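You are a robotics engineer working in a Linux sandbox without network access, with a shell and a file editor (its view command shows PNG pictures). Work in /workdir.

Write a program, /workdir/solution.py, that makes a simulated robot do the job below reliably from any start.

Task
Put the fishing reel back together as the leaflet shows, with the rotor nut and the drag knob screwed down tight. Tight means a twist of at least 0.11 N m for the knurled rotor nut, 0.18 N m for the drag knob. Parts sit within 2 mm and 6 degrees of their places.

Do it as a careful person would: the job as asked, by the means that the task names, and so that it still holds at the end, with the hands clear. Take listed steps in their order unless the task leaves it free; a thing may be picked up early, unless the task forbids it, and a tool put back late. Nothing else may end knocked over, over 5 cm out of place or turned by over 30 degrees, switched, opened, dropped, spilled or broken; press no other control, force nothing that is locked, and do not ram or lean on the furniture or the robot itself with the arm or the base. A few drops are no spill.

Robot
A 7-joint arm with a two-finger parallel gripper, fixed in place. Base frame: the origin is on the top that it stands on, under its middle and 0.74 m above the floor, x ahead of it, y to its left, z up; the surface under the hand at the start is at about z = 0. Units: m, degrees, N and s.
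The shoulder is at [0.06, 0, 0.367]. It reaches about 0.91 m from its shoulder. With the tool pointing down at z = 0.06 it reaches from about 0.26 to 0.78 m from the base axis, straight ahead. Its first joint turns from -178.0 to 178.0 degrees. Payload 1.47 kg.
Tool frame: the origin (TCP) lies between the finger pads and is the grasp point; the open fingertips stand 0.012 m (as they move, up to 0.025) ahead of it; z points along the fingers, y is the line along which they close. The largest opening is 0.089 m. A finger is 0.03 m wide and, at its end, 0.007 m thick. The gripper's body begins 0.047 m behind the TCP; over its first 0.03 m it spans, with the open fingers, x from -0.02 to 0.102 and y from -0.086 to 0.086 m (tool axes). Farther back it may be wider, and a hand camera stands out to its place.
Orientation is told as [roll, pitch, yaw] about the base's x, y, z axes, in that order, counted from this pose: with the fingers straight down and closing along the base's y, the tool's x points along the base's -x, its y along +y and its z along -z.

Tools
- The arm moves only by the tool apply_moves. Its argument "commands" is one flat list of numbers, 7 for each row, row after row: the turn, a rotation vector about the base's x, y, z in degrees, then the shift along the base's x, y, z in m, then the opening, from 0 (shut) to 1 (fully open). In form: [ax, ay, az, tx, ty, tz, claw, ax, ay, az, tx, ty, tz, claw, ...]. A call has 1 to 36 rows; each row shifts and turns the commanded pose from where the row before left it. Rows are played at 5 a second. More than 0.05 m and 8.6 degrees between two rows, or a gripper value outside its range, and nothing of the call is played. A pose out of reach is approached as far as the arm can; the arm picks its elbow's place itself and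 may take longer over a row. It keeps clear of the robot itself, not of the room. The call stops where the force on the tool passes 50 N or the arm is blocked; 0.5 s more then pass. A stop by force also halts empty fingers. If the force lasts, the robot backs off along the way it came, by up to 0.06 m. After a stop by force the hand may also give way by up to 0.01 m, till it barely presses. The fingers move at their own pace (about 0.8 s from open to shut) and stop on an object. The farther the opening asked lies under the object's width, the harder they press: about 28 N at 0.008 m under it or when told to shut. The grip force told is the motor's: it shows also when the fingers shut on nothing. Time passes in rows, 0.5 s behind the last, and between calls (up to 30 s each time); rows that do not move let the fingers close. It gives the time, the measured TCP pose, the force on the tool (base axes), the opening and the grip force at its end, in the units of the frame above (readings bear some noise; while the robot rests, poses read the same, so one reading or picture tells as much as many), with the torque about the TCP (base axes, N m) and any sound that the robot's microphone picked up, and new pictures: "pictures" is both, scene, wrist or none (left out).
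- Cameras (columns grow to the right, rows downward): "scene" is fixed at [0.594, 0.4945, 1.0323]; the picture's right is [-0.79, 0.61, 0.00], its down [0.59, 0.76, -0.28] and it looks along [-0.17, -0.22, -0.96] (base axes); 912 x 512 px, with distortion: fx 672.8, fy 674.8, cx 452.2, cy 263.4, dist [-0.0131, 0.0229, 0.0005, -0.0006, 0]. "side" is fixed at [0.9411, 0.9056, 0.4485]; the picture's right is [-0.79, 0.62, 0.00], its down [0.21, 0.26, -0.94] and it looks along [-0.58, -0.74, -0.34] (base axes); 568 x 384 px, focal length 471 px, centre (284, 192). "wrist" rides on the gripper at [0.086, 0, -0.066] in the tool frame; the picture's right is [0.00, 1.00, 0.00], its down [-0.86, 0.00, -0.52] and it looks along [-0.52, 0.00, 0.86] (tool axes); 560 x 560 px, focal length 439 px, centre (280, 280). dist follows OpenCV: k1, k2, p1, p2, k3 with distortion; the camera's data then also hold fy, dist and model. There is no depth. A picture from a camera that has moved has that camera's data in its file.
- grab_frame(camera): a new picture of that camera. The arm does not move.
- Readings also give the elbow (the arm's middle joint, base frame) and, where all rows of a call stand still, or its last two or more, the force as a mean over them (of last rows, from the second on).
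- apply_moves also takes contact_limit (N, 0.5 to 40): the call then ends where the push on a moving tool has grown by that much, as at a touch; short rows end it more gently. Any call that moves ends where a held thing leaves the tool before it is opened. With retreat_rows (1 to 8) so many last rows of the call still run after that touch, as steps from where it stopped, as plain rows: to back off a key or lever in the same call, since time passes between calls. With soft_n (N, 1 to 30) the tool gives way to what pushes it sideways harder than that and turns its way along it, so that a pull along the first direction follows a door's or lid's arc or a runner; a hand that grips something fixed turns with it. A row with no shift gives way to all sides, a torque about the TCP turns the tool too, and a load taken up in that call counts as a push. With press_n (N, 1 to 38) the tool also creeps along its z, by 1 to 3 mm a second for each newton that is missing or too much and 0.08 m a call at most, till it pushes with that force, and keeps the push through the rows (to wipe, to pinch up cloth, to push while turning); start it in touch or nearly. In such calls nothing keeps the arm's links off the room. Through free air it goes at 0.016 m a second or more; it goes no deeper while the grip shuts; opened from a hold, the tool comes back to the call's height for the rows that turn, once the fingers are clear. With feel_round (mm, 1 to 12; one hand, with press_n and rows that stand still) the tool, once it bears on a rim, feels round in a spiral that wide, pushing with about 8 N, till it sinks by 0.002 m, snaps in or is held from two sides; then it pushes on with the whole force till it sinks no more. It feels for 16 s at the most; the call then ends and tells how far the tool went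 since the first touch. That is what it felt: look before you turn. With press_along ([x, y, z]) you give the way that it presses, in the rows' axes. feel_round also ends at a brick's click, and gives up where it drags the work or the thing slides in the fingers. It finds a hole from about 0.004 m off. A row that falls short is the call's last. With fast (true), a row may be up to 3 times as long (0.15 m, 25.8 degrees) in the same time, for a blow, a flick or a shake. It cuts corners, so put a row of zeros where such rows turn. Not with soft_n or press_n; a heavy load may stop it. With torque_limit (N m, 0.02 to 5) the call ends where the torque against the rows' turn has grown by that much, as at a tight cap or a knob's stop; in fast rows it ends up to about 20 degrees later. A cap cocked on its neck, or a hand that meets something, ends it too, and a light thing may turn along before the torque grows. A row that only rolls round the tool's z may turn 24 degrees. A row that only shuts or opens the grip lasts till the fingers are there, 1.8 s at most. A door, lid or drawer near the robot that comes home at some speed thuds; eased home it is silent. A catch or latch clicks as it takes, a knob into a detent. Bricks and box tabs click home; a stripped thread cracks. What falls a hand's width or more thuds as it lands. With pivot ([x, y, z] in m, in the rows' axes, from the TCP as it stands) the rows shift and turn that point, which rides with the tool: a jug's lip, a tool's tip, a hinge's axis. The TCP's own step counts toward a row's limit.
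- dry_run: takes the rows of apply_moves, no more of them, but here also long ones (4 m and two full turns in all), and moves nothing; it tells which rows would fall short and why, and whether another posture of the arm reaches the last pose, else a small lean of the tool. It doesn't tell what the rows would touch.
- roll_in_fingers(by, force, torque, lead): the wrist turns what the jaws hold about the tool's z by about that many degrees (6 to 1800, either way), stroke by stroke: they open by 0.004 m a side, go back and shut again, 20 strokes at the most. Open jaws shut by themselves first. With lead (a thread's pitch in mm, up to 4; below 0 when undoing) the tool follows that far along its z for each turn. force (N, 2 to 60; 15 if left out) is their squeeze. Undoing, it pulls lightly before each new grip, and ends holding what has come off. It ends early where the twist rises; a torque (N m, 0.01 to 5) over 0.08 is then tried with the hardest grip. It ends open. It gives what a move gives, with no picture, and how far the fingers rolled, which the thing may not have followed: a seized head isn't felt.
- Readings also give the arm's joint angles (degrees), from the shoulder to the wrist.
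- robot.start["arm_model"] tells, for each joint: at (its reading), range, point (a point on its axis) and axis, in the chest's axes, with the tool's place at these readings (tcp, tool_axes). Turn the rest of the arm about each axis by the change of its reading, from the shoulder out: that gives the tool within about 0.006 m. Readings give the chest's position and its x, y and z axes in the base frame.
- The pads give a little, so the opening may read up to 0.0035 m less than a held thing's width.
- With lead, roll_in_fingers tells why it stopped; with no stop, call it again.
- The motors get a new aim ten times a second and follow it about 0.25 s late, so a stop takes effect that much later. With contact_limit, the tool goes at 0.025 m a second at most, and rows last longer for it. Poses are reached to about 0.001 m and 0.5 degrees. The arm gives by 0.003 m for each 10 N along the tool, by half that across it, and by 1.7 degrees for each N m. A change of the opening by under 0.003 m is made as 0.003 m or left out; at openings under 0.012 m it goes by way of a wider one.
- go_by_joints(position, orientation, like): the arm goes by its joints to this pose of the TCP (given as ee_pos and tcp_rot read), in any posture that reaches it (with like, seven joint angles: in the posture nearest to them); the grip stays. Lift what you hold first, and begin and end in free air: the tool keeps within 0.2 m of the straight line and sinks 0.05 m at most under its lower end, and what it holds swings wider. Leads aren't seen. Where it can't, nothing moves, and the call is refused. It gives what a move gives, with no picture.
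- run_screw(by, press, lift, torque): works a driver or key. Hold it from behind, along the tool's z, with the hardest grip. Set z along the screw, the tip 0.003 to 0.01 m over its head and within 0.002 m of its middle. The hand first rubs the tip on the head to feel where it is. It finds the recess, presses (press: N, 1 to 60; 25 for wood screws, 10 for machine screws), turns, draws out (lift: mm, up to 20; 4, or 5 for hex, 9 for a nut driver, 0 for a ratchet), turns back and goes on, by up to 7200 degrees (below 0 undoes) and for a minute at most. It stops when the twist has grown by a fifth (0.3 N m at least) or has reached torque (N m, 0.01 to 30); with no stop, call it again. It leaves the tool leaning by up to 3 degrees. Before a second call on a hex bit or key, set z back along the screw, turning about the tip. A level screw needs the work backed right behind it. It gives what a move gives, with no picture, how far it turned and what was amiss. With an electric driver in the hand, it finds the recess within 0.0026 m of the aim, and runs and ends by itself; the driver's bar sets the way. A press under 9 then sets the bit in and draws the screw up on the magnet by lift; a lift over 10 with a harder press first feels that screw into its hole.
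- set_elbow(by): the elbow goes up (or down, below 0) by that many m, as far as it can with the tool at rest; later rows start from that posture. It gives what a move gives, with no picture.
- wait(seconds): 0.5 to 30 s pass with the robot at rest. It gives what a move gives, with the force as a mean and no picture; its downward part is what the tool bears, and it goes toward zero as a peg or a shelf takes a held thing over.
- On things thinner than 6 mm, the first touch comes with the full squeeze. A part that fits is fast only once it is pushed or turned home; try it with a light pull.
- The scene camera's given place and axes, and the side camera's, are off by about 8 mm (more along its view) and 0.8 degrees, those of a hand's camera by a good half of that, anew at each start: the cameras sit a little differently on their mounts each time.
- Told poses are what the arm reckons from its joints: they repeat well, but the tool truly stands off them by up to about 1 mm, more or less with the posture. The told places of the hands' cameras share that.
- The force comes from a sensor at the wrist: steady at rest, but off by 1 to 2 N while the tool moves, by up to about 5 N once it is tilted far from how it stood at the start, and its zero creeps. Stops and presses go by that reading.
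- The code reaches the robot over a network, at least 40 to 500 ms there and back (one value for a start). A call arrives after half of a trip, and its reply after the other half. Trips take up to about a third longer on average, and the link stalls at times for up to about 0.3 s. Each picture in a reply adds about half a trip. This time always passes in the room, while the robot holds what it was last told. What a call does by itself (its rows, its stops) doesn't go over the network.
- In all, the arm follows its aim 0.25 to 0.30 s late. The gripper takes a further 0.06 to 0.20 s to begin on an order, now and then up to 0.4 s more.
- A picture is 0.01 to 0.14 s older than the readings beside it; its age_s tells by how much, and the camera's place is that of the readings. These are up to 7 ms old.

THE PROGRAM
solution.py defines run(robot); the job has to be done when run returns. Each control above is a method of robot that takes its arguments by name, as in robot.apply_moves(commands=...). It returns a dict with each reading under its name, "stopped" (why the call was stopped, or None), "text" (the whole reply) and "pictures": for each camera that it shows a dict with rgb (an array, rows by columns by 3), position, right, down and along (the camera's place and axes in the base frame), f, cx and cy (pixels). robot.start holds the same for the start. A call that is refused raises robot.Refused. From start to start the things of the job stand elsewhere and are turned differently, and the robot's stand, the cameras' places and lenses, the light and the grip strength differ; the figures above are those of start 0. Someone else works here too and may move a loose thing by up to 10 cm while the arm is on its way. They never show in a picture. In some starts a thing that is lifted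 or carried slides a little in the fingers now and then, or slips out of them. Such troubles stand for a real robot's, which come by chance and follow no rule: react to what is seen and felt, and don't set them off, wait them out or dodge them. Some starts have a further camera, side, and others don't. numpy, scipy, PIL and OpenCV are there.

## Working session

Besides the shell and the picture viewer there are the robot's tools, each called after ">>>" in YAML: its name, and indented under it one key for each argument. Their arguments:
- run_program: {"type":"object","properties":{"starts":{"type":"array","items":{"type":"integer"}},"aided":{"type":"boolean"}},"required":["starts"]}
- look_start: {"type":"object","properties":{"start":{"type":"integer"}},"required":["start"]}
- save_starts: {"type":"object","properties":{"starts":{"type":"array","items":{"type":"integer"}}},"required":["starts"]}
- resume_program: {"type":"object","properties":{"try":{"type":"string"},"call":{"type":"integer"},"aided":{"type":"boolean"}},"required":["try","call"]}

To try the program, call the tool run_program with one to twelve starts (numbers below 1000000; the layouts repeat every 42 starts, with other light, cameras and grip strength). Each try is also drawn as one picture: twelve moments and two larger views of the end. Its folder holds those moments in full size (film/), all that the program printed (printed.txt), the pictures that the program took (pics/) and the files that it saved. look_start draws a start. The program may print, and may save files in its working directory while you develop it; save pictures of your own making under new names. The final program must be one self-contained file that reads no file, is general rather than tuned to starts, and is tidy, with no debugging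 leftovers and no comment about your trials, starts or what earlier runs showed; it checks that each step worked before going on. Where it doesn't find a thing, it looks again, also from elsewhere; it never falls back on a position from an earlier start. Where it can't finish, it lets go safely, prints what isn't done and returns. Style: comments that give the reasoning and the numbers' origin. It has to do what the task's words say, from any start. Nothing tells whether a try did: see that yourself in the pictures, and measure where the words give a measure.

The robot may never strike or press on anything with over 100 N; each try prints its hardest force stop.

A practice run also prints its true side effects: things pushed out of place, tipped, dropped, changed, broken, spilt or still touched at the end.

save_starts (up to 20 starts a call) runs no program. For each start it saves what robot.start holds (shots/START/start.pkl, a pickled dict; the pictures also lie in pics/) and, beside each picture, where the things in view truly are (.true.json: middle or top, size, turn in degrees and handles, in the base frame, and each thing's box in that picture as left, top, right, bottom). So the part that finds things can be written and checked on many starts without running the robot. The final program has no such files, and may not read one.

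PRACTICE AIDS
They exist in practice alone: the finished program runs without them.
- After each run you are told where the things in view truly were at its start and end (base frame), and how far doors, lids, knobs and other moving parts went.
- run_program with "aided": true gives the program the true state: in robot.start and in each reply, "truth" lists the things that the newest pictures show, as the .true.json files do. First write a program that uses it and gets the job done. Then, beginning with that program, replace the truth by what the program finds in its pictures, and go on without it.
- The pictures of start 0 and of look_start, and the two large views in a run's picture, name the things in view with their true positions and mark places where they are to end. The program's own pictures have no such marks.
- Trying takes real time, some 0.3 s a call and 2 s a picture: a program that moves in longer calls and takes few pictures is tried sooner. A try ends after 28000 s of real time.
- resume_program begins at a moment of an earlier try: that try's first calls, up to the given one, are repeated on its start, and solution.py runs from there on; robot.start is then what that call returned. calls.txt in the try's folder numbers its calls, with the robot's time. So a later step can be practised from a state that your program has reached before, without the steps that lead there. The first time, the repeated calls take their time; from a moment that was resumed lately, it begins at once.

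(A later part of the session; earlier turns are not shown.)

>>> run_program:
  starts: [300,301,302,303,304,305,306,307,308,309,310,311]

```text
start 300: the program ran to its end; ended at 660 s after 291 calls; force stops 0; side effects: none; picture: runs/065_start300/film.png
truly, at the start (base frame, m): reel rotor middle [0.479, 0.355, 0.021], turned 57.0 degrees; click gear middle [0.551, 0.414, 0.004], turned -155.0 degrees; reel spool middle [0.328, 0.147, 0.023], turned 117.0 degrees; fiber drag washer middle [0.694, 0.376, 0.02], turned -158.0 degrees; steel drag washer middle [0.742, 0.396, 0.02], turned -158.0 degrees; knurled rotor nut middle [0.521, 0.094, 0.006], turned -168.0 degrees; drag knob middle [0.281, 0.077, 0.011], turned 136.0 degrees
truly, at the end (base frame, m): reel rotor middle [0.422, 0.211, 0.113], turned -148.0 degrees; click gear middle [0.427, 0.204, 0.12], turned -9.0 degrees; reel spool middle [0.427, 0.204, 0.124], turned -50.0 degrees; fiber drag washer middle [0.427, 0.204, 0.136], turned -56.0 degrees; steel drag washer middle [0.427, 0.205, 0.139], turned -56.0 degrees; knurled rotor nut middle [0.426, 0.204, 0.11], turned -151.0 degrees; drag knob middle [0.427, 0.204, 0.152], turned -12.0 degrees; leaflet middle [0.522, -0.101, 0.133], turned -138.0 degrees

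start 301: the program ran to its end; ended at 644 s after 308 calls; force stops 0; side effects: none; picture: runs/065_start301/film.png
truly, at the start (base frame, m): reel rotor middle [0.472, -0.375, 0.021], turned 135.0 degrees; click gear middle [0.174, -0.259, 0.004], turned -126.0 degrees; reel spool middle [0.343, -0.49, 0.023], turned -47.0 degrees; fiber drag washer middle [0.311, -0.604, 0.02], turned 140.0 degrees; steel drag washer middle [0.351, -0.637, 0.02], turned 140.0 degrees; knurled rotor nut middle [0.341, -0.27, 0.006], turned -74.0 degrees; drag knob middle [0.389, -0.226, 0.011], turned 65.0 degrees; leaflet middle [0.032, -0.511, 0.133], turned 123.0 degrees
truly, at the end (base frame, m): reel rotor middle [0.272, -0.341, 0.113], turned 123.0 degrees; click gear middle [0.265, -0.345, 0.12], turned 32.0 degrees; reel spool middle [0.265, -0.345, 0.124], turned 105.0 degrees; fiber drag washer middle [0.265, -0.345, 0.136], turned -11.0 degrees; steel drag washer middle [0.265, -0.345, 0.139], turned -16.0 degrees; knurled rotor nut middle [0.265, -0.345, 0.11], turned -79.0 degrees; drag knob middle [0.265, -0.345, 0.152], turned -118.0 degrees; leaflet middle [0.032, -0.511, 0.133], turned 123.0 degrees; washer rest middle [0.331, -0.62, 0.009], turned 140.0 degrees
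Trying again: stopped in row 9: the held thing left the tool; the commanded pose is now the measured one.

start 302: the program ran to its end; ended at 749 s after 325 calls; force stops 0; side effects: none; picture: runs/065_start302/film.png
truly, at the start (base frame, m): reel rotor middle [0.683, -0.182, 0.021], turned 85.0 degrees; click gear middle [0.452, 0.056, 0.004], turned -179.0 degrees; reel spool middle [0.239, 0.078, 0.023], turned -60.0 degrees; fiber drag washer middle [0.66, -0.425, 0.02], turned 107.0 degrees; steel drag washer middle [0.675, -0.475, 0.02], turned 107.0 degrees; knurled rotor nut middle [0.342, 0.037, 0.006], turned -88.0 degrees; drag knob middle [0.453, -0.072, 0.011], turned -140.0 degrees; leaflet middle [0.342, -0.461, 0.133], turned 148.0 degrees
truly, at the end (base frame, m): reel rotor middle [0.461, -0.177, 0.113], turned 142.0 degrees; click gear middle [0.455, -0.183, 0.12], turned -45.0 degrees; reel spool middle [0.455, -0.183, 0.124], turned 42.0 degrees; fiber drag washer middle [0.455, -0.183, 0.136], turned -117.0 degrees; steel drag washer middle [0.456, -0.183, 0.139], turned 47.0 degrees; knurled rotor nut middle [0.456, -0.183, 0.11], turned -111.0 degrees; drag knob middle [0.456, -0.183, 0.152], turned 51.0 degrees; leaflet middle [0.342, -0.461, 0.133], turned 148.0 degrees
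Trying again: the fingers missed the click gear.
Trying again: stopped in row 11: the held thing left the tool; the commanded pose is now the measured one.

start 303: the program ran to its end; ended at 626 s after 302 calls; force stops 0; side effects: none; picture: runs/065_start303/film.png
truly, at the start (base frame, m): reel rotor middle [0.627, 0.372, 0.021], turned -68.0 degrees; click gear middle [0.553, 0.181, 0.004], turned 133.0 degrees; reel spool middle [0.515, 0.278, 0.023], turned 154.0 degrees; fiber drag washer middle [0.688, 0.249, 0.02], turned 169.0 degrees; steel drag washer middle [0.739, 0.239, 0.02], turned 169.0 degrees; knurled rotor nut middle [0.316, 0.079, 0.006], turned 64.0 degrees; drag knob middle [0.307, 0.223, 0.011], turned 173.0 degrees
truly, at the end (base frame, m): reel rotor middle [0.416, 0.172, 0.113], turned -165.0 degrees; click gear middle [0.418, 0.165, 0.12], turned -57.0 degrees; reel spool middle [0.418, 0.165, 0.124], turned -62.0 degrees; fiber drag washer middle [0.418, 0.165, 0.136], turned -65.0 degrees; steel drag washer middle [0.419, 0.165, 0.139], turned -59.0 degrees; knurled rotor nut middle [0.418, 0.165, 0.11], turned 78.0 degrees; drag knob middle [0.418, 0.165, 0.152], turned 0.0 degrees; leaflet middle [0.376, -0.138, 0.133], turned -148.0 degrees; washer rest middle [0.713, 0.244, 0.009], turned 169.0 degrees
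Trying again: the fingers missed the spool.

start 304: the program ran to its end; ended at 643 s after 313 calls; force stops 0; side effects: none; picture: runs/065_start304/film.png
truly, at the start (base frame, m): reel rotor middle [0.235, 0.15, 0.021], turned -84.0 degrees; click gear middle [0.106, 0.466, 0.004], turned 11.0 degrees; reel spool middle [0.025, 0.417, 0.023], turned 131.0 degrees; fiber drag washer middle [0.094, 0.344, 0.02], turned 121.0 degrees; steel drag washer middle [0.121, 0.299, 0.02], turned 121.0 degrees; knurled rotor nut middle [0.058, 0.651, 0.006], turned 40.0 degrees; drag knob middle [0.154, 0.637, 0.011], turned 152.0 degrees; washer rest middle [0.108, 0.322, 0.009], turned 121.0 degrees
truly, at the end (base frame, m): reel rotor middle [0.078, 0.559, 0.113], turned 103.0 degrees; click gear middle [0.07, 0.557, 0.12], turned 24.0 degrees; reel spool middle [0.07, 0.557, 0.124], turned -65.0 degrees; fiber drag washer middle [0.07, 0.557, 0.136], turned -11.0 degrees; steel drag washer middle [0.07, 0.556, 0.139], turned -52.0 degrees; knurled rotor nut middle [0.07, 0.557, 0.11], turned 31.0 degrees; drag knob middle [0.07, 0.557, 0.152], turned -1.0 degrees; leaflet middle [-0.179, 0.538, 0.133], turned 98.0 degrees; washer rest middle [0.108, 0.322, 0.009], turned 121.0 degrees
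Trying again: stopped in row 6: the held thing left the tool; the commanded pose is now the measured one.

start 305: the program ran to its end; ended at 624 s after 295 calls; force stops 0; side effects: none; picture: runs/065_start305/film.png
truly, at the start (base frame, m): reel rotor middle [0.608, 0.186, 0.021], turned -58.0 degrees; click gear middle [0.347, -0.058, 0.004], turned -25.0 degrees; reel spool middle [0.574, 0.068, 0.023], turned 69.0 degrees; fiber drag washer middle [0.267, 0.05, 0.02], turned 16.0 degrees; steel drag washer middle [0.217, 0.036, 0.02], turned 16.0 degrees; knurled rotor nut middle [0.636, 0.102, 0.006], turned 149.0 degrees; drag knob middle [0.661, 0.352, 0.011], turned -77.0 degrees; leaflet middle [0.32, 0.356, 0.133], turned 30.0 degrees; washer rest middle [0.242, 0.043, 0.009], turned 16.0 degrees
truly, at the end (base frame, m): reel rotor middle [0.499, 0.158, 0.113], turned 40.0 degrees; click gear middle [0.493, 0.164, 0.12], turned 174.0 degrees; reel spool middle [0.493, 0.164, 0.124], turned -122.0 degrees; fiber drag washer middle [0.494, 0.164, 0.136], turned -109.0 degrees; steel drag washer middle [0.493, 0.164, 0.139], turned -105.0 degrees; knurled rotor nut middle [0.493, 0.164, 0.11], turned 159.0 degrees; drag knob middle [0.493, 0.164, 0.152], turned 83.0 degrees; leaflet middle [0.32, 0.356, 0.133], turned 30.0 degrees; washer rest middle [0.242, 0.043, 0.009], turned 16.0 degrees

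start 306: the program ran to its end; ended at 810 s after 351 calls; force stops 0; side effects: none; picture: runs/065_start306/film.png
truly, at the start (base frame, m): reel rotor middle [0.289, -0.145, 0.021], turned -6.0 degrees; click gear middle [0.622, -0.153, 0.004], turned 55.0 degrees; reel spool middle [0.446, 0.074, 0.023], turned -140.0 degrees; fiber drag washer middle [0.689, -0.208, 0.02], turned -173.0 degrees; steel drag washer middle [0.74, -0.202, 0.02], turned -173.0 degrees; knurled rotor nut middle [0.459, -0.04, 0.006], turned 4.0 degrees; drag knob middle [0.28, 0.002, 0.011], turned 80.0 degrees
truly, at the end (base frame, m): reel rotor middle [0.487, -0.134, 0.113], turned 149.0 degrees; click gear middle [0.483, -0.141, 0.12], turned -151.0 degrees; reel spool middle [0.482, -0.141, 0.124], turned 84.0 degrees; fiber drag washer middle [0.482, -0.141, 0.136], turned 31.0 degrees; steel drag washer middle [0.483, -0.141, 0.139], turned 29.0 degrees; knurled rotor nut middle [0.483, -0.142, 0.11], turned 8.0 degrees; drag knob middle [0.483, -0.142, 0.152], turned -122.0 degrees; leaflet middle [0.262, -0.368, 0.133], turned 148.0 degrees; washer rest middle [0.714, -0.205, 0.009], turned -173.0 degrees
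Trying again: stopped in row 6: the held thing left the tool; the commanded pose is now the measured one.

start 307: the program ran to its end; ended at 622 s after 296 calls; force stops 0; side effects: none; picture: runs/065_start307/film.png
truly, at the start (base frame, m): reel rotor middle [0.368, 0.204, 0.021], turned 38.0 degrees; click gear middle [0.533, 0.144, 0.004], turned 28.0 degrees; reel spool middle [0.531, 0.621, 0.023], turned 68.0 degrees; fiber drag washer middle [0.325, 0.122, 0.02], turned 36.0 degrees; steel drag washer middle [0.283, 0.092, 0.02], turned 36.0 degrees; knurled rotor nut middle [0.476, 0.15, 0.006], turned 49.0 degrees; drag knob middle [0.62, 0.308, 0.011], turned -60.0 degrees; washer rest middle [0.304, 0.107, 0.009], turned 36.0 degrees
truly, at the end (base frame, m): reel rotor middle [0.457, 0.304, 0.113], turned 51.0 degrees; click gear middle [0.45, 0.309, 0.12], turned -148.0 degrees; reel spool middle [0.45, 0.309, 0.124], turned -152.0 degrees; fiber drag washer middle [0.45, 0.309, 0.136], turned -74.0 degrees; steel drag washer middle [0.45, 0.309, 0.139], turned -92.0 degrees; knurled rotor nut middle [0.45, 0.309, 0.11], turned 66.0 degrees; drag knob middle [0.45, 0.309, 0.152], turned 141.0 degrees; washer rest middle [0.304, 0.107, 0.009], turned 36.0 degrees; leaflet middle [0.262, 0.606, 0.133], turned 49.0 degrees

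start 308: the program ran to its end; ended at 656 s after 310 calls; force stops 0; side effects: none; picture: runs/065_start308/film.png
truly, at the start (base frame, m): reel rotor middle [0.608, -0.008, 0.021], turned -46.0 degrees; click gear middle [0.487, 0.018, 0.004], turned -74.0 degrees; reel spool middle [0.811, 0.018, 0.023], turned 174.0 degrees; fiber drag washer middle [0.304, 0.139, 0.02], turned 25.0 degrees; steel drag washer middle [0.256, 0.118, 0.02], turned 25.0 degrees; knurled rotor nut middle [0.7, 0.171, 0.006], turned 111.0 degrees; drag knob middle [0.753, 0.17, 0.011], turned 9.0 degrees; leaflet middle [0.545, 0.379, 0.133], turned -14.0 degrees; washer rest middle [0.28, 0.129, 0.009], turned 25.0 degrees
truly, at the end (base frame, m): reel rotor middle [0.531, 0.124, 0.113], turned 0.0 degrees; click gear middle [0.53, 0.132, 0.12], turned -138.0 degrees; reel spool middle [0.53, 0.132, 0.124], turned 105.0 degrees; fiber drag washer middle [0.531, 0.132, 0.136], turned -137.0 degrees; steel drag washer middle [0.53, 0.132, 0.139], turned -137.0 degrees; knurled rotor nut middle [0.53, 0.132, 0.11], turned 110.0 degrees; drag knob middle [0.53, 0.132, 0.151], turned -149.0 degrees; leaflet middle [0.545, 0.379, 0.133], turned -14.0 degrees; washer rest middle [0.28, 0.129, 0.009], turned 25.0 degrees
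Trying again: the fingers missed the rotor.

start 309: the program ran to its end; ended at 632 s after 299 calls; force stops 0; side effects: none; picture: runs/065_start309/film.png
truly, at the start (base frame, m): reel rotor middle [0.284, -0.631, 0.021], turned 121.0 degrees; click gear middle [0.14, -0.371, 0.004], turned -165.0 degrees; reel spool middle [0.224, -0.265, 0.023], turned 107.0 degrees; fiber drag washer middle [0.194, -0.7, 0.02], turned 113.0 degrees; steel drag washer middle [0.214, -0.748, 0.02], turned 113.0 degrees; knurled rotor nut middle [0.185, -0.365, 0.006], turned 114.0 degrees; drag knob middle [0.365, -0.34, 0.011], turned -67.0 degrees
truly, at the end (base frame, m): reel rotor middle [0.244, -0.464, 0.113], turned 104.0 degrees; click gear middle [0.236, -0.467, 0.12], turned -17.0 degrees; reel spool middle [0.235, -0.466, 0.124], turned -105.0 degrees; fiber drag washer middle [0.236, -0.467, 0.136], turned -20.0 degrees; steel drag washer middle [0.235, -0.466, 0.139], turned -23.0 degrees; knurled rotor nut middle [0.236, -0.466, 0.11], turned 129.0 degrees; drag knob middle [0.236, -0.466, 0.152], turned 75.0 degrees; leaflet middle [-0.023, -0.479, 0.133], turned 108.0 degrees; washer rest middle [0.204, -0.723, 0.009], turned 113.0 degrees

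start 310: the program ran to its end; ended at 696 s after 320 calls; force stops 0; side effects: none; picture: runs/065_start310/film.png
truly, at the start (base frame, m): reel rotor middle [0.617, 0.055, 0.021], turned -123.0 degrees; click gear middle [0.693, 0.158, 0.004], turned 142.0 degrees; reel spool middle [0.234, 0.095, 0.023], turned -164.0 degrees; fiber drag washer middle [0.773, 0.246, 0.02], turned -172.0 degrees; steel drag washer middle [0.825, 0.253, 0.02], turned -172.0 degrees; knurled rotor nut middle [0.626, 0.149, 0.006], turned -1.0 degrees; drag knob middle [0.455, 0.224, 0.011], turned 12.0 degrees; leaflet middle [0.58, -0.19, 0.133], turned -168.0 degrees
truly, at the end (base frame, m): reel rotor middle [0.502, 0.111, 0.113], turned 178.0 degrees; click gear middle [0.502, 0.102, 0.12], turned -63.0 degrees; reel spool middle [0.502, 0.102, 0.124], turned -24.0 degrees; fiber drag washer middle [0.501, 0.102, 0.136], turned -73.0 degrees; steel drag washer middle [0.502, 0.103, 0.139], turned -15.0 degrees; knurled rotor nut middle [0.502, 0.103, 0.11], turned -12.0 degrees; drag knob middle [0.502, 0.103, 0.152], turned -166.0 degrees; leaflet middle [0.58, -0.19, 0.133], turned -168.0 degrees; washer rest middle [0.765, 0.238, 0.009], turned -172.0 degrees
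Trying again: the fingers missed the drag knob.

start 311: the program ran to its end; ended at 614 s after 288 calls; force stops 0; side effects: none; picture: runs/065_start311/film.png
truly, at the start (base frame, m): reel rotor middle [0.337, 0.043, 0.021], turned 106.0 degrees; click gear middle [0.733, 0.104, 0.004], turned 134.0 degrees; reel spool middle [0.386, 0.223, 0.023], turned 134.0 degrees; fiber drag washer middle [0.714, 0.271, 0.02], turned 172.0 degrees; steel drag washer middle [0.765, 0.264, 0.02], turned 172.0 degrees; knurled rotor nut middle [0.593, 0.202, 0.006], turned -17.0 degrees; drag knob middle [0.264, -0.091, 0.011], turned 0.0 degrees; leaflet middle [0.647, -0.179, 0.133], turned -153.0 degrees
truly, at the end (base frame, m): reel rotor middle [0.478, 0.084, 0.113], turned -169.0 degrees; click gear middle [0.479, 0.077, 0.12], turned -81.0 degrees; reel spool middle [0.479, 0.077, 0.124], turned -88.0 degrees; fiber drag washer middle [0.48, 0.076, 0.136], turned -78.0 degrees; steel drag washer middle [0.479, 0.077, 0.139], turned -75.0 degrees; knurled rotor nut middle [0.479, 0.076, 0.11], turned -20.0 degrees; drag knob middle [0.479, 0.076, 0.152], turned -138.0 degrees; leaflet middle [0.647, -0.179, 0.133], turned -153.0 degrees
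```

```bash
cd /workdir && cmp solution.py dev/tidy_v4.py && echo same && wc -l solution.py && python3 dev/lint.py; python3 dev/rot.py 300:-148 301:123 302:142 303:-165 304:103 305:40 306:149 307:51 308:0 309:104 310:178 311:-169; cat dev/rot.py; ls; ls -d */ | head -30
```

```text
same
2031 solution.py
unused edges eye
unused edges eye
unused def run
unread attrs set()
0 lines over 120; max 0
300 -0.4; 301 -0.1; 302 0.3; 303 0.4; 304 0.7; 305 0.5; 306 -0.3; 307 -1.2; 308 0.4; 309 -0.4; 310 0.1; 311 -0.3; 
import pickle, sys, glob, re, os, collections, numpy as np
if not os.path.exists('dev/yaws.pkl'):
    D = collections.defaultdict(list)
    for f in glob.glob('runs/0[2-6]*/log.txt'):
        s = int(re.search(r'start(\d+)', f)[1])
        for m in re.finditer(r'calibrated <[^>]* y([-\d.]+)', open(f).read()): D[s % 42].append(float(m[1]))
    pickle.dump({k: float(np.median(v)) for k, v in D.items()}, open('dev/yaws.pkl', 'wb'))
    print(len(D), 'layouts; spread', max(np.ptp(v) for v in D.values()))
Y = pickle.load(open('dev/yaws.pkl', 'rb'))
for a in sys.argv[1:]:
    s, t = map(int, a.split(':'))
    print(s, round((t - 90 - Y[s % 42] + 180) % 360 - 180, 1), end='; ')
print()
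dev
pics
runs
shots
solution.py
src
start0
dev/
pics/
runs/
shots/
src/
start0/
```

>>> run_program:
  starts: [312,313,314,315,316,317,318,319,320,321,322,323]

```text
start 312: the program ran to its end; ended at 608 s after 296 calls; force stops 0; side effects: none; picture: runs/066_start312/film.png
truly, at the start (base frame, m): reel rotor middle [0.574, -0.139, 0.021], turned -43.0 degrees; click gear middle [0.737, 0.066, 0.004], turned 23.0 degrees; reel spool middle [0.622, -0.047, 0.023], turned -180.0 degrees; fiber drag washer middle [0.746, -0.114, 0.02], turned 176.0 degrees; steel drag washer middle [0.797, -0.117, 0.02], turned 176.0 degrees; knurled rotor nut middle [0.298, 0.034, 0.006], turned -118.0 degrees; drag knob middle [0.386, 0.072, 0.011], turned -169.0 degrees; leaflet middle [0.514, -0.312, 0.133], turned 168.0 degrees
truly, at the end (base frame, m): reel rotor middle [0.454, -0.057, 0.113], turned 167.0 degrees; click gear middle [0.452, -0.065, 0.12], turned 170.0 degrees; reel spool middle [0.452, -0.065, 0.124], turned -35.0 degrees; fiber drag washer middle [0.452, -0.065, 0.136], turned 30.0 degrees; steel drag washer middle [0.452, -0.065, 0.139], turned 23.0 degrees; knurled rotor nut middle [0.452, -0.065, 0.11], turned -145.0 degrees; drag knob middle [0.452, -0.065, 0.152], turned 2.0 degrees; leaflet middle [0.514, -0.312, 0.133], turned 168.0 degrees

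start 313: the program ran to its end; ended at 748 s after 314 calls; force stops 0; side effects: none; picture: runs/066_start313/film.png
truly, at the start (base frame, m): reel rotor middle [0.482, -0.47, 0.021], turned 168.0 degrees; click gear middle [0.186, -0.497, 0.004], turned -10.0 degrees; reel spool middle [0.237, -0.446, 0.023], turned 145.0 degrees; fiber drag washer middle [0.125, -0.306, 0.02], turned -33.0 degrees; steel drag washer middle [0.082, -0.278, 0.02], turned -33.0 degrees; knurled rotor nut middle [0.123, -0.412, 0.006], turned 57.0 degrees; drag knob middle [0.575, -0.541, 0.011], turned -140.0 degrees; leaflet middle [0.566, -0.233, 0.133], turned -32.0 degrees
truly, at the end (base frame, m): reel rotor middle [0.33, -0.409, 0.113], turned -41.0 degrees; click gear middle [0.335, -0.402, 0.12], turned 164.0 degrees; reel spool middle [0.335, -0.402, 0.124], turned -33.0 degrees; fiber drag washer middle [0.336, -0.402, 0.136], turned 162.0 degrees; steel drag washer middle [0.335, -0.402, 0.139], turned -177.0 degrees; knurled rotor nut middle [0.335, -0.402, 0.11], turned 74.0 degrees; drag knob middle [0.335, -0.402, 0.152], turned 46.0 degrees; leaflet middle [0.566, -0.233, 0.133], turned -32.0 degrees; washer rest middle [0.104, -0.292, 0.009], turned -33.0 degrees

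start 314: the program ran to its end; ended at 607 s after 297 calls; force stops 0; side effects: none; picture: runs/066_start314/film.png
truly, at the start (base frame, m): reel rotor middle [0.412, -0.273, 0.021], turned 45.0 degrees; click gear middle [0.407, -0.118, 0.004], turned -25.0 degrees; reel spool middle [0.614, -0.235, 0.023], turned -8.0 degrees; fiber drag washer middle [0.344, -0.122, 0.02], turned 17.0 degrees; steel drag washer middle [0.295, -0.136, 0.02], turned 17.0 degrees; knurled rotor nut middle [0.406, -0.069, 0.006], turned -145.0 degrees; drag knob middle [0.799, -0.148, 0.011], turned 84.0 degrees; washer rest middle [0.32, -0.129, 0.009], turned 17.0 degrees
truly, at the end (base frame, m): reel rotor middle [0.518, -0.133, 0.113], turned 9.0 degrees; click gear middle [0.517, -0.124, 0.12], turned 170.0 degrees; reel spool middle [0.517, -0.124, 0.124], turned 172.0 degrees; fiber drag washer middle [0.517, -0.125, 0.136], turned -123.0 degrees; steel drag washer middle [0.517, -0.124, 0.139], turned -140.0 degrees; knurled rotor nut middle [0.517, -0.125, 0.11], turned -105.0 degrees; drag knob middle [0.517, -0.125, 0.152], turned -87.0 degrees; leaflet middle [0.565, 0.143, 0.133], turned 8.0 degrees; washer rest middle [0.32, -0.129, 0.009], turned 17.0 degrees

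start 315: the program ran to its end; ended at 642 s after 309 calls; force stops 0; side effects: none; picture: runs/066_start315/film.png
truly, at the start (base frame, m): reel rotor middle [0.357, 0.422, 0.021], turned -119.0 degrees; click gear middle [0.223, 0.388, 0.004], turned 84.0 degrees; reel spool middle [0.228, 0.748, 0.023], turned -68.0 degrees; fiber drag washer middle [0.254, 0.275, 0.02], turned 61.0 degrees; steel drag washer middle [0.229, 0.229, 0.02], turned 61.0 degrees; knurled rotor nut middle [0.116, 0.62, 0.006], turned 30.0 degrees; drag knob middle [0.311, 0.542, 0.011], turned -50.0 degrees; washer rest middle [0.241, 0.252, 0.009], turned 61.0 degrees
truly, at the end (base frame, m): reel rotor middle [0.219, 0.514, 0.113], turned 86.0 degrees; click gear middle [0.211, 0.514, 0.12], turned 47.0 degrees; reel spool middle [0.211, 0.514, 0.124], turned 86.0 degrees; fiber drag washer middle [0.21, 0.514, 0.136], turned -61.0 degrees; steel drag washer middle [0.211, 0.514, 0.139], turned -63.0 degrees; knurled rotor nut middle [0.211, 0.514, 0.11], turned 10.0 degrees; drag knob middle [0.211, 0.514, 0.152], turned 146.0 degrees; leaflet middle [-0.068, 0.585, 0.133], turned 96.0 degrees; washer rest middle [0.241, 0.252, 0.009], turned 61.0 degrees
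Trying again: the fingers missed the click gear.

start 316: the program ran to its end; ended at 644 s after 299 calls; force stops 0; side effects: none; picture: runs/066_start316/film.png
truly, at the start (base frame, m): reel rotor middle [0.312, 0.564, 0.021], turned -177.0 degrees; click gear middle [0.352, 0.266, 0.004], turned -140.0 degrees; reel spool middle [0.365, 0.151, 0.023], turned 128.0 degrees; fiber drag washer middle [0.5, 0.543, 0.02], turned -154.0 degrees; steel drag washer middle [0.547, 0.566, 0.02], turned -154.0 degrees; knurled rotor nut middle [0.189, 0.126, 0.006], turned 112.0 degrees; drag knob middle [0.252, 0.163, 0.011], turned -108.0 degrees; leaflet middle [0.664, 0.291, 0.133], turned -115.0 degrees; washer rest middle [0.524, 0.555, 0.009], turned -154.0 degrees
truly, at the end (base frame, m): reel rotor middle [0.357, 0.376, 0.113], turned -123.0 degrees; click gear middle [0.363, 0.371, 0.12], turned 91.0 degrees; reel spool middle [0.363, 0.372, 0.124], turned -46.0 degrees; fiber drag washer middle [0.363, 0.371, 0.136], turned -25.0 degrees; steel drag washer middle [0.363, 0.371, 0.139], turned -31.0 degrees; knurled rotor nut middle [0.363, 0.372, 0.11], turned 132.0 degrees; drag knob middle [0.363, 0.372, 0.152], turned 87.0 degrees; leaflet middle [0.664, 0.291, 0.133], turned -115.0 degrees; washer rest middle [0.524, 0.555, 0.009], turned -154.0 degrees

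start 317: the program ran to its end; ended at 648 s after 312 calls; force stops 0; side effects: none; picture: runs/066_start317/film.png
truly, at the start (base frame, m): reel rotor middle [0.759, -0.025, 0.021], turned 59.0 degrees; click gear middle [0.454, -0.019, 0.004], turned -47.0 degrees; reel spool middle [0.715, 0.096, 0.023], turned -98.0 degrees; fiber drag washer middle [0.35, -0.078, 0.02], turned 40.0 degrees; steel drag washer middle [0.31, -0.111, 0.02], turned 40.0 degrees; knurled rotor nut middle [0.45, 0.035, 0.006], turned -41.0 degrees; drag knob middle [0.789, -0.124, 0.011], turned 131.0 degrees; washer rest middle [0.33, -0.095, 0.009], turned 40.0 degrees; leaflet middle [0.519, 0.261, 0.133], turned 3.0 degrees
truly, at the end (base frame, m): reel rotor middle [0.553, -0.037, 0.113], turned 15.0 degrees; click gear middle [0.551, -0.029, 0.12], turned 156.0 degrees; reel spool middle [0.551, -0.029, 0.124], turned 57.0 degrees; fiber drag washer middle [0.55, -0.03, 0.136], turned -134.0 degrees; steel drag washer middle [0.55, -0.03, 0.139], turned -133.0 degrees; knurled rotor nut middle [0.551, -0.029, 0.11], turned 114.0 degrees; drag knob middle [0.551, -0.029, 0.152], turned -28.0 degrees; leaflet middle [0.519, 0.261, 0.133], turned 3.0 degrees; washer rest middle [0.33, -0.095, 0.009], turned 40.0 degrees

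start 318: the program ran to its end; ended at 615 s after 290 calls; force stops 0; side effects: none; picture: runs/066_start318/film.png
truly, at the start (base frame, m): reel rotor middle [0.816, 0.032, 0.021], turned 43.0 degrees; click gear middle [0.459, 0.022, 0.004], turned -94.0 degrees; reel spool middle [0.26, 0.065, 0.023], turned -48.0 degrees; fiber drag washer middle [0.69, -0.134, 0.02], turned -158.0 degrees; steel drag washer middle [0.738, -0.114, 0.02], turned -158.0 degrees; knurled rotor nut middle [0.386, 0.036, 0.006], turned 107.0 degrees; drag knob middle [0.245, -0.052, 0.011], turned -175.0 degrees
truly, at the end (base frame, m): reel rotor middle [0.455, -0.073, 0.113], turned 175.0 degrees; click gear middle [0.454, -0.082, 0.12], turned 25.0 degrees; reel spool middle [0.455, -0.081, 0.124], turned 94.0 degrees; fiber drag washer middle [0.454, -0.082, 0.136], turned 28.0 degrees; steel drag washer middle [0.454, -0.081, 0.139], turned 26.0 degrees; knurled rotor nut middle [0.455, -0.082, 0.11], turned 94.0 degrees; drag knob middle [0.455, -0.082, 0.152], turned 26.0 degrees; leaflet middle [0.358, -0.365, 0.133], turned 166.0 degrees; washer rest middle [0.714, -0.124, 0.009], turned -158.0 degrees

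start 319: the program ran to its end; ended at 605 s after 298 calls; force stops 0; side effects: none; picture: runs/066_start319/film.png
truly, at the start (base frame, m): reel rotor middle [0.49, -0.242, 0.021], turned 99.0 degrees; click gear middle [0.423, -0.04, 0.004], turned -170.0 degrees; reel spool middle [0.598, -0.173, 0.023], turned 38.0 degrees; fiber drag washer middle [0.27, -0.139, 0.02], turned 36.0 degrees; steel drag washer middle [0.228, -0.17, 0.02], turned 36.0 degrees; knurled rotor nut middle [0.414, -0.157, 0.006], turned 132.0 degrees; drag knob middle [0.54, 0.094, 0.011], turned 62.0 degrees; washer rest middle [0.249, -0.154, 0.009], turned 36.0 degrees
truly, at the end (base frame, m): reel rotor middle [0.531, -0.078, 0.113], turned 13.0 degrees; click gear middle [0.528, -0.07, 0.12], turned 42.0 degrees; reel spool middle [0.529, -0.07, 0.124], turned -153.0 degrees; fiber drag washer middle [0.528, -0.07, 0.136], turned -147.0 degrees; steel drag washer middle [0.529, -0.069, 0.139], turned -140.0 degrees; knurled rotor nut middle [0.529, -0.069, 0.11], turned 155.0 degrees; drag knob middle [0.529, -0.069, 0.152], turned -123.0 degrees; washer rest middle [0.249, -0.154, 0.009], turned 36.0 degrees; leaflet middle [0.576, 0.275, 0.133], turned 14.0 degrees

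start 320: the program ran to its end; ended at 715 s after 316 calls; force stops 0; side effects: none; picture: runs/066_start320/film.png
truly, at the start (base frame, m): reel rotor middle [0.51, 0.422, 0.021], turned 77.0 degrees; click gear middle [0.372, 0.482, 0.004], turned -146.0 degrees; reel spool middle [0.216, 0.275, 0.023], turned 96.0 degrees; fiber drag washer middle [0.544, 0.557, 0.02], turned -156.0 degrees; steel drag washer middle [0.592, 0.578, 0.02], turned -156.0 degrees; knurled rotor nut middle [0.014, 0.24, 0.006], turned -138.0 degrees; drag knob middle [0.305, 0.18, 0.011], turned 16.0 degrees; leaflet middle [0.674, 0.19, 0.133], turned -135.0 degrees
truly, at the end (base frame, m): reel rotor middle [0.351, 0.342, 0.113], turned -135.0 degrees; click gear middle [0.357, 0.336, 0.12], turned 0.0 degrees; reel spool middle [0.356, 0.336, 0.124], turned -123.0 degrees; fiber drag washer middle [0.356, 0.336, 0.136], turned -48.0 degrees; knurled rotor nut middle [0.357, 0.335, 0.11], turned 176.0 degrees; drag knob middle [0.357, 0.335, 0.152], turned -135.0 degrees; leaflet middle [0.674, 0.19, 0.133], turned -135.0 degrees; washer rest middle [0.567, 0.567, 0.009], turned -157.0 degrees
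Trying again: stopped in row 13: the held thing left the tool; the commanded pose is now the measured one.

start 321: the program ran to its end; ended at 465 s after 182 calls; force stops 0; side effects: reel spool on the floor; picture: runs/066_start321/film.png
truly, at the start (base frame, m): reel rotor middle [0.352, 0.017, 0.021], turned 54.0 degrees; click gear middle [0.554, -0.209, 0.004], turned -6.0 degrees; reel spool middle [0.523, -0.118, 0.023], turned -33.0 degrees; fiber drag washer middle [0.602, -0.333, 0.02], turned 126.0 degrees; steel drag washer middle [0.633, -0.375, 0.02], turned 126.0 degrees; knurled rotor nut middle [0.32, -0.301, 0.006], turned 70.0 degrees; drag knob middle [0.272, 0.136, 0.011], turned -39.0 degrees; leaflet middle [0.201, -0.399, 0.133], turned 131.0 degrees
truly, at the end (base frame, m): reel rotor middle [0.375, -0.121, 0.113], turned 137.0 degrees; click gear middle [0.369, -0.127, 0.121], turned -5.0 degrees; reel spool middle [1.132, 0.266, -0.711], turned -63.0 degrees; fiber drag washer middle [0.602, -0.333, 0.02], turned 126.0 degrees; steel drag washer middle [0.633, -0.375, 0.02], turned 126.0 degrees; knurled rotor nut middle [0.369, -0.127, 0.11], turned 85.0 degrees; drag knob middle [0.272, 0.136, 0.011], turned -39.0 degrees; leaflet middle [0.201, -0.399, 0.133], turned 131.0 degrees; washer rest middle [0.617, -0.354, 0.009], turned 126.0 degrees
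Trying again: stopped in row 10: the held thing left the tool; the commanded pose is now the measured one.
Stopped: the spool is not to be seen. Not done: spool, fibre washer, steel washer, drag knob.

start 322: the program ran to its end; ended at 676 s after 295 calls; force stops 0; side effects: none; picture: runs/066_start322/film.png
truly, at the start (base frame, m): reel rotor middle [0.625, 0.03, 0.021], turned 96.0 degrees; click gear middle [0.747, -0.076, 0.004], turned -172.0 degrees; reel spool middle [0.319, -0.003, 0.023], turned 110.0 degrees; fiber drag washer middle [0.782, -0.151, 0.02], turned 142.0 degrees; steel drag washer middle [0.823, -0.183, 0.02], turned 142.0 degrees; knurled rotor nut middle [0.294, -0.076, 0.006], turned -91.0 degrees; drag knob middle [0.278, 0.149, 0.011], turned -120.0 degrees; leaflet middle [0.393, -0.321, 0.133], turned 180.0 degrees
truly, at the end (base frame, m): reel rotor middle [0.495, -0.04, 0.113], turned 166.0 degrees; click gear middle [0.492, -0.048, 0.12], turned -11.0 degrees; reel spool middle [0.493, -0.048, 0.124], turned -93.0 degrees; fiber drag washer middle [0.492, -0.048, 0.136], turned -88.0 degrees; steel drag washer middle [0.493, -0.048, 0.139], turned -45.0 degrees; knurled rotor nut middle [0.493, -0.048, 0.11], turned -67.0 degrees; drag knob middle [0.493, -0.048, 0.152], turned -13.0 degrees; leaflet middle [0.393, -0.321, 0.133], turned 180.0 degrees

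start 323: the program ran to its end; ended at 708 s after 301 calls; force stops 0; side effects: none; picture: runs/066_start323/film.png
truly, at the start (base frame, m): reel rotor middle [0.491, 0.308, 0.021], turned -162.0 degrees; click gear middle [0.381, 0.449, 0.004], turned 20.0 degrees; reel spool middle [0.257, 0.099, 0.023], turned 174.0 degrees; fiber drag washer middle [0.593, 0.426, 0.02], turned -123.0 degrees; steel drag washer middle [0.622, 0.469, 0.02], turned -123.0 degrees; knurled rotor nut middle [0.336, 0.335, 0.006], turned 101.0 degrees; drag knob middle [0.277, 0.311, 0.011], turned 161.0 degrees; leaflet middle [0.579, 0.044, 0.133], turned -149.0 degrees
truly, at the end (base frame, m): reel rotor middle [0.375, 0.204, 0.113], turned -138.0 degrees; click gear middle [0.381, 0.198, 0.12], turned 145.0 degrees; reel spool middle [0.381, 0.198, 0.124], turned 3.0 degrees; fiber drag washer middle [0.381, 0.197, 0.136], turned 72.0 degrees; steel drag washer middle [0.381, 0.198, 0.139], turned 71.0 degrees; knurled rotor nut middle [0.381, 0.198, 0.11], turned 97.0 degrees; drag knob middle [0.381, 0.198, 0.152], turned -27.0 degrees; leaflet middle [0.579, 0.044, 0.133], turned -149.0 degrees
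Trying again: stopped in row 6: the held thing left the tool; the commanded pose is now the measured one.
```

```bash
cd /workdir && sed -n 1,330p solution.py
```

```text
"""Puts the fishing reel back together in the leaflet's order: rotor, rotor nut, click
gear, spool, fibre washer, steel washer, drag knob. Nut and knob are screwed down tight.

The reel is found with the hand camera, which is then trued up on it. Every thing has a
small solid model that serves to find it in pictures and to plan grasps and ways round it.
Each part is measured just before it is taken, seen again in the hand over the shaft, slid
on by feel, and looked at on its seat before the next one is begun. A part that has been
moved, or has slipped out, is sought and taken again, however it lies.

Lengths are in m unless said otherwise, angles in degrees.
"""
import functools
import heapq
import itertools

import cv2
import numpy as np
from scipy import ndimage
from scipy.spatial.transform import Rotation

MM = 1e-3
UP = np.array([0.0, 0.0, 1.0])
NOTHING = np.zeros((0, 3))
CROSS = np.array([(0, 0, 0), (1, 0, 0), (-1, 0, 0), (0, 1, 0), (0, -1, 0)])     # a point and four round it


# ------------------------------------------------------------------ frames

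def turn(rotvec):
    """Rotation matrix of a rotation vector in radians."""
    return cv2.Rodrigues(np.asarray(rotvec, float))[0]


def rotvec_of(R):
    return Rotation.from_matrix(R).as_rotvec()


def about_z(degrees):
    return turn(UP * np.radians(degrees))


def about_y(degrees):
    return turn([0.0, np.radians(degrees), 0.0])


def wrap(degrees):
    return (degrees + 180.0) % 360.0 - 180.0


def heading(v):
    return float(np.degrees(np.arctan2(v[1], v[0])))


def norm(v):
    return float(np.linalg.norm(v))


class Pose:
    """A frame: its origin p and its axes, the columns of R."""

    def __init__(self, p=(0.0, 0.0, 0.0), R=None):
        self.p = np.array(p, float)
        self.R = np.eye(3) if R is None else np.array(R, float)

    def __matmul__(self, other):
        return Pose(self.out(other.p), self.R @ other.R)

    def inverse(self):
        return Pose(-self.R.T @ self.p, self.R.T)

    def out(self, local):
        return np.asarray(local) @ self.R.T + self.p

    def into(self, points):
        return (np.asarray(points) - self.p) @ self.R

    def shifted(self, by):
        return Pose(self.p + by, self.R)

    def turned(self, R, about):
        """This frame turned by R about one of its own points."""
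        pivot = self.out(about)
        return Pose(pivot + R @ (self.p - pivot), R @ self.R)

    def raised(self, by):
        return self.shifted(UP * by)

    def at_height(self, z):
        return self.raised(z - self.p[2])

    @property
    def yaw(self):
        return heading(self.R[:, 0])

    @property
    def tilt(self):
        """Angle between the frame's z and the vertical, in degrees."""
        return float(np.degrees(np.arccos(np.clip(self.R[2, 2], -1.0, 1.0))))


def upright(p, yaw=0.0):
    return Pose(p, about_z(yaw))


# ------------------------------------------------------------------ solids
# Things are modelled as a few tubes and blocks, given in mm in the thing's
# own frame. One model serves three ends: which colour a ray meets, where the
# edges lie in a picture, and how far the hand stays away.

def slab(origin, way, low, high):
    """Stretch (t0, t1) of the rays origin + t * way between two parallel planes."""
    way = np.where(np.abs(way) < 1e-9, 1e-9, way)
    a, b = (low - origin) / way, (high - origin) / way
    return np.minimum(a, b), np.maximum(a, b)


class Tube:
    """An upright cylinder, perhaps bored. sharp names its usable edges:
    t(op rim), b(ottom rim), h(ole's mouth), u(nderside's mouth), s(ides against the background)."""

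    def __init__(self, diameter, z0, z1, colour, sharp='', bore=0.0, at=(0.0, 0.0)):
        self.r, self.bore = diameter * MM / 2, bore * MM / 2
        self.z0, self.z1 = z0 * MM, z1 * MM
        self.at = np.array(at, float) * MM
        self.colour, self.sharp = colour, sharp

    def within(self, eye, ways, radius):
        o, d = eye[:2] - self.at, ways[:, :2]
        a, b = (d * d).sum(1) + 1e-12, d @ o
        square = b * b - a * (o @ o - radius ** 2)
        root = np.sqrt(np.maximum(square, 0.0))
        return np.where(square > 0, (-b - root) / a, np.inf), np.where(square > 0, (-b + root) / a, -np.inf)

    def hit(self, eye, ways):
        """Where each ray first meets the solid (inf where it misses)."""
        t0, t1 = self.within(eye, ways, self.r)
        z0, z1 = slab(eye[2], ways[:, 2], self.z0, self.z1)
        t0, t1 = np.maximum(t0, z0), np.minimum(t1, z1)
        if self.bore:
            h0, h1 = self.within(eye, ways, self.bore)
            t0 = np.where((t0 >= h0) & (t0 < h1), h1, t0)
        return np.where((t0 < t1) & (t0 > 0), t0, np.inf)

    def edges(self, eye):
        """Points on the usable edges and the edges' directions there."""
        points, ways = [NOTHING], [NOTHING]
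        for key, radius, z in zip('tbhu', (self.r, self.r, self.bore, self.bore), (self.z1, self.z0) * 2):
            if key in self.sharp:
                a = np.linspace(0, 2 * np.pi, int(np.clip(4 * radius / MM, 20, 64)), endpoint=False)
                points.append(np.c_[self.at + radius * np.c_[np.cos(a), np.sin(a)], np.full(len(a), z)])
                ways.append(np.c_[-np.sin(a), np.cos(a), 0 * a])
        if 's' in self.sharp:
            o = eye[:2] - self.at
            half = np.arccos(min(1.0, self.r / max(norm(o), 1e-9)))
            z = self.z0 + (self.z1 - self.z0) * np.linspace(0.15, 0.85, 10)
            for a in np.arctan2(o[1], o[0]) + np.array([-half, half]):
                points.append(np.c_[np.tile(self.at + self.r * np.array([np.cos(a), np.sin(a)]), (len(z), 1)), z])
                ways.append(np.tile(UP, (len(z), 1)))
        return np.vstack(points), np.vstack(ways)

    def corners(self):
        a = np.radians(np.arange(0, 360, 15))
        return np.array([(*xy, z) for xy in self.at + self.r * np.c_[np.cos(a), np.sin(a)] for z in (self.z0, self.z1)])

    def distance(self, points):
        out = np.linalg.norm(points[:, :2] - self.at, axis=1) - self.r
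        over = np.maximum(self.z0 - points[:, 2], points[:, 2] - self.z1)
        return np.hypot(np.maximum(out, 0), np.maximum(over, 0)) + np.minimum(np.maximum(out, over), 0)


class Block:
    """A box along the axes of frame. sharp: t(op edges), b(ottom edges), s(ide edges)."""

    def __init__(self, x, y, z, colour, sharp='', frame=Pose()):
        self.low, self.high = np.sort(np.array([x, y, z], float).T * MM, axis=0)
        self.colour, self.sharp, self.frame = colour, sharp, frame

    def hit(self, eye, ways):
        t0, t1 = slab(self.frame.into(eye), ways @ self.frame.R, self.low, self.high)
        t0, t1 = t0.max(1), t1.min(1)
        return np.where((t0 < t1) & (t0 > 0), t0, np.inf)

    def edges(self, eye):
        (x0, y0, z0), (x1, y1, z1) = self.low, self.high
        ring = [(x0, y0), (x1, y0), (x1, y1), (x0, y1), (x0, y0)]
        lines = [((*a, z), (*b, z)) for key, z in (('t', z1), ('b', z0)) if key in self.sharp
                 for a, b in zip(ring, ring[1:])]
        lines += [((*a, z0), (*a, z1)) for a in ring[:4] if 's' in self.sharp]
        points, ways = [NOTHING], [NOTHING]
        for a, b in np.array(lines):
            part = np.linspace(0.1, 0.9, int(np.clip(norm(b - a) / (4 * MM), 4, 24)))[:, None]
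            points.append(a + part * (b - a))
            ways.append(np.tile((b - a) / norm(b - a), (len(part), 1)))
        return self.frame.out(np.vstack(points)), np.vstack(ways) @ self.frame.R.T

    def corners(self):
        return self.frame.out(list(itertools.product(*zip(self.low, self.high))))

    def distance(self, points):
        points = self.frame.into(points)
        out = np.maximum(self.low - points, points - self.high)
        return np.linalg.norm(np.maximum(out, 0), axis=1) + np.minimum(out.max(1), 0)


class Rod:
    """A thin stick with round ends from a to b, or a ball. It has no usable edges."""

    def __init__(self, a, b, diameter, colour):
        self.a, self.span = np.array(a, float) * MM, np.subtract(b, a) * MM
        self.r, self.colour = diameter * MM / 2, colour

    def hit(self, eye, ways):
        to_a = self.a - eye
        start, span = to_a - ways * (ways @ to_a)[:, None], self.span - ways * (ways @ self.span)[:, None]
        part = np.clip(-(start * span).sum(1) / ((span * span).sum(1) + 1e-12), 0, 1)[:, None]
        depth = self.r ** 2 - ((start + part * span) ** 2).sum(1)
        t = ((to_a + part * self.span) * ways).sum(1) - np.sqrt(np.maximum(depth, 0))
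        return np.where((depth > 0) & (t > 0), t, np.inf)

    def edges(self, eye):
        return NOTHING, NOTHING

    def corners(self):
        ways = (*np.eye(3), *-np.eye(3))
        return np.array([end + way * self.r for end in (self.a, self.a + self.span) for way in ways])

    def distance(self, points):
        part = np.clip((points - self.a) @ self.span / (self.span @ self.span + 1e-12), 0, 1)
        return np.linalg.norm(points - self.a - part[:, None] * self.span, axis=1) - self.r


class Model:
    """A thing's solids, the colour that gives it away, a ball round it (its middle's
    height and its radius, mm) and the turn after which it looks the same (0: round)."""

    def __init__(self, name, colour, middle, radius, period, solids):
        self.name, self.colour, self.period, self.solids = name, colour, period, solids
        self.middle, self.radius = np.array(middle, float) * MM, radius * MM
        self.corners = np.vstack([solid.corners() for solid in solids])

    def period_at(self, pose):
        """The turn about the vertical after which it looks the same, lying like this."""
        return self.period if abs(pose.R[2, 2]) > 0.999 else 360


def first_hit(things, eye, ways):
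    """How far each unit ray goes to the nearest of things, a list of (model, pose), and the colour there."""
    nearest, colour = np.full(len(ways), np.inf), np.full(len(ways), '', 'U5')
    for model, pose in things:
        to_middle = pose.out(model.middle) - eye
        if not (np.linalg.norm(np.cross(ways, to_middle), axis=1) < model.radius).any():
            continue
        local_eye, local_ways = pose.into(eye), ways @ pose.R
        for solid in model.solids:
            t = solid.hit(local_eye, local_ways)
            colour[t < nearest] = solid.colour
            nearest = np.minimum(nearest, t)
    return nearest, colour


def gaps(things, centres, radii=0.0):
    """How far each of some balls is from things, up to 0.03 m; centres may have any shape."""
    least = np.full(np.shape(centres)[:-1], 0.03) + radii
    for model, pose in things:
        local = pose.into(centres)
        near = np.linalg.norm(local - model.middle, axis=-1) < model.radius + least
        if near.any():
            least[near] = np.minimum(least[near], np.min([s.distance(local[near]) for s in model.solids], axis=0))
    return least - radii


def gap(things, centres, radii=0.0):
    return gaps(things, centres, radii).min()


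# ------------------------------------------------------------------ the things
# Sizes are measured from close pictures. A part's origin is the middle of its
# underside. The reel's is the foot of its shaft, with x pointing away from the
# rod stub; the rotor's x points to its bail, so that, as the leaflet's view
# from above shows, its place has the reel's own heading.

REEL = Model('reel', 'blue', (-35, -10, 60), 135, 360, [
    Block((-111.2, 40.7), (-54.7, 54.7), (0, 7.3), 'plate', 'tb'),
    Block((-26, 26), (-15, 15), (34, 86), 'blue'),                # gear case
    Block((-76, -24), (-4.5, 4.5), (60, 74), 'blue'),             # leg
    Block((-76, -69), (-6.5, 6.5), (36, 98), 'blue'),             # foot
    Tube(41.9, 84, 91.7, 'blue', 't'),                            # neck, the rotor's seat
    Tube(10, 91.7, 116, 'gold', 's'),                             # threaded sleeve
    Tube(6, 116, 152.5, '', 's'),                                 # shaft
    Tube(3.4, 152.5, 154.2, '', 't'),                             # the flat of its chamfered tip
    Tube(25, 7.3, 30, 'wood', at=(-87.8, 0)),                     # rod stub
    Tube(25, 30, 126, 'black', at=(-87.8, 0)),
    Rod((0, -17, 58), (0, -33, 58), 12, 'black'),                 # crank
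    Rod((0, -33, 58), (40, -46, 34), 6, ''),
    Rod((40, -64, 34), (40, -68, 34), 27, 'black')])


def bail(count):
    """Points along the wire bow of the rotor."""
    return np.array([(38 * np.cos(a), 37 * np.sin(a), 37.5) for a in np.radians(np.linspace(-80, 70, count))]) * MM


ROTOR = Model('rotor', 'blue', (0, 0, 21), 49, 360, [
    Tube(48, 0, 12, 'blue', 'tbhu', bore=10.5),
    Block((-7.5, 7.5), (33.4, 40.3), (0, 42), 'blue', 'ts'),
    Block((-7.5, 7.5), (-40.3, -33.4), (0, 42), 'blue', 'ts'),
    Block((-7.5, 7.5), (22, 33.4), (0, 7), 'blue'),
    Block((-7.5, 7.5), (-33.4, -22), (0, 7), 'blue'),
    Rod((10, 37, 37), (12, 37, 37), 8.5, 'gold')]                 # line roller
    + [Rod(a, b, 3, '') for a, b in itertools.pairwise(bail(7) / MM)])

NUT = Model('rotor nut', 'gold', (0, 0, 5.5), 12.5, 0, [Tube(20.7, 0, 11, 'gold', 'tbhus', bore=10.3)])
GEAR = Model('click gear', 'white', (0, 0, 4), 12.5, 0, [Tube(21.4, 0, 8, 'white', 'tbhu', bore=6.4)])
SPOOL = Model('spool', 'gold', (0, 0, 22.5), 38, 0, [
    Tube(58, 0, 24, 'gold', 'bus', bore=53),                      # the hollow skirt
    Tube(53, 23, 24, 'gold', 'u', bore=6.8),
    Tube(52, 24, 42.5, '', bore=29.3),                            # the line, as green as the bench
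    Tube(29.3, 24, 33.7, 'gold', 'h', bore=6.8),                  # floor of the recess
    Tube(30, 33.7, 42.5, 'gold', bore=29.2),
    Tube(57, 42.5, 45, 'gold', 'th', bore=29.3)])
FIBRE = Model('fibre washer', 'red', (0, 0, 1.5), 13, 0, [Tube(25, 0, 3, 'red', 'tbh', bore=7)])
STEEL = Model('steel washer', 'steel', (0, 0, 1.5), 13, 0, [Tube(25, 0, 3, 'steel', 'tbh', bore=7)])
KNOB = Model('drag knob', 'black', (0, 0, 11), 24, 180, [
    Tube(24, 0, 7, 'black', 'bu', bore=6),
    Tube(41.7, 7, 10.5, 'black', 'tb'),
    Block((-17.5, 17.5), (-4.8, 4.8), (10.5, 22), 'black', 'ts')])

# The washers lie on the two ribs of a loose wooden rest.
REST = Model('washer rest', 'wood', (0, 0, 9), 52, 180, [
    Block((-45, 45), (-22, 22), (0, 10), 'wood', 'tbs'),
```

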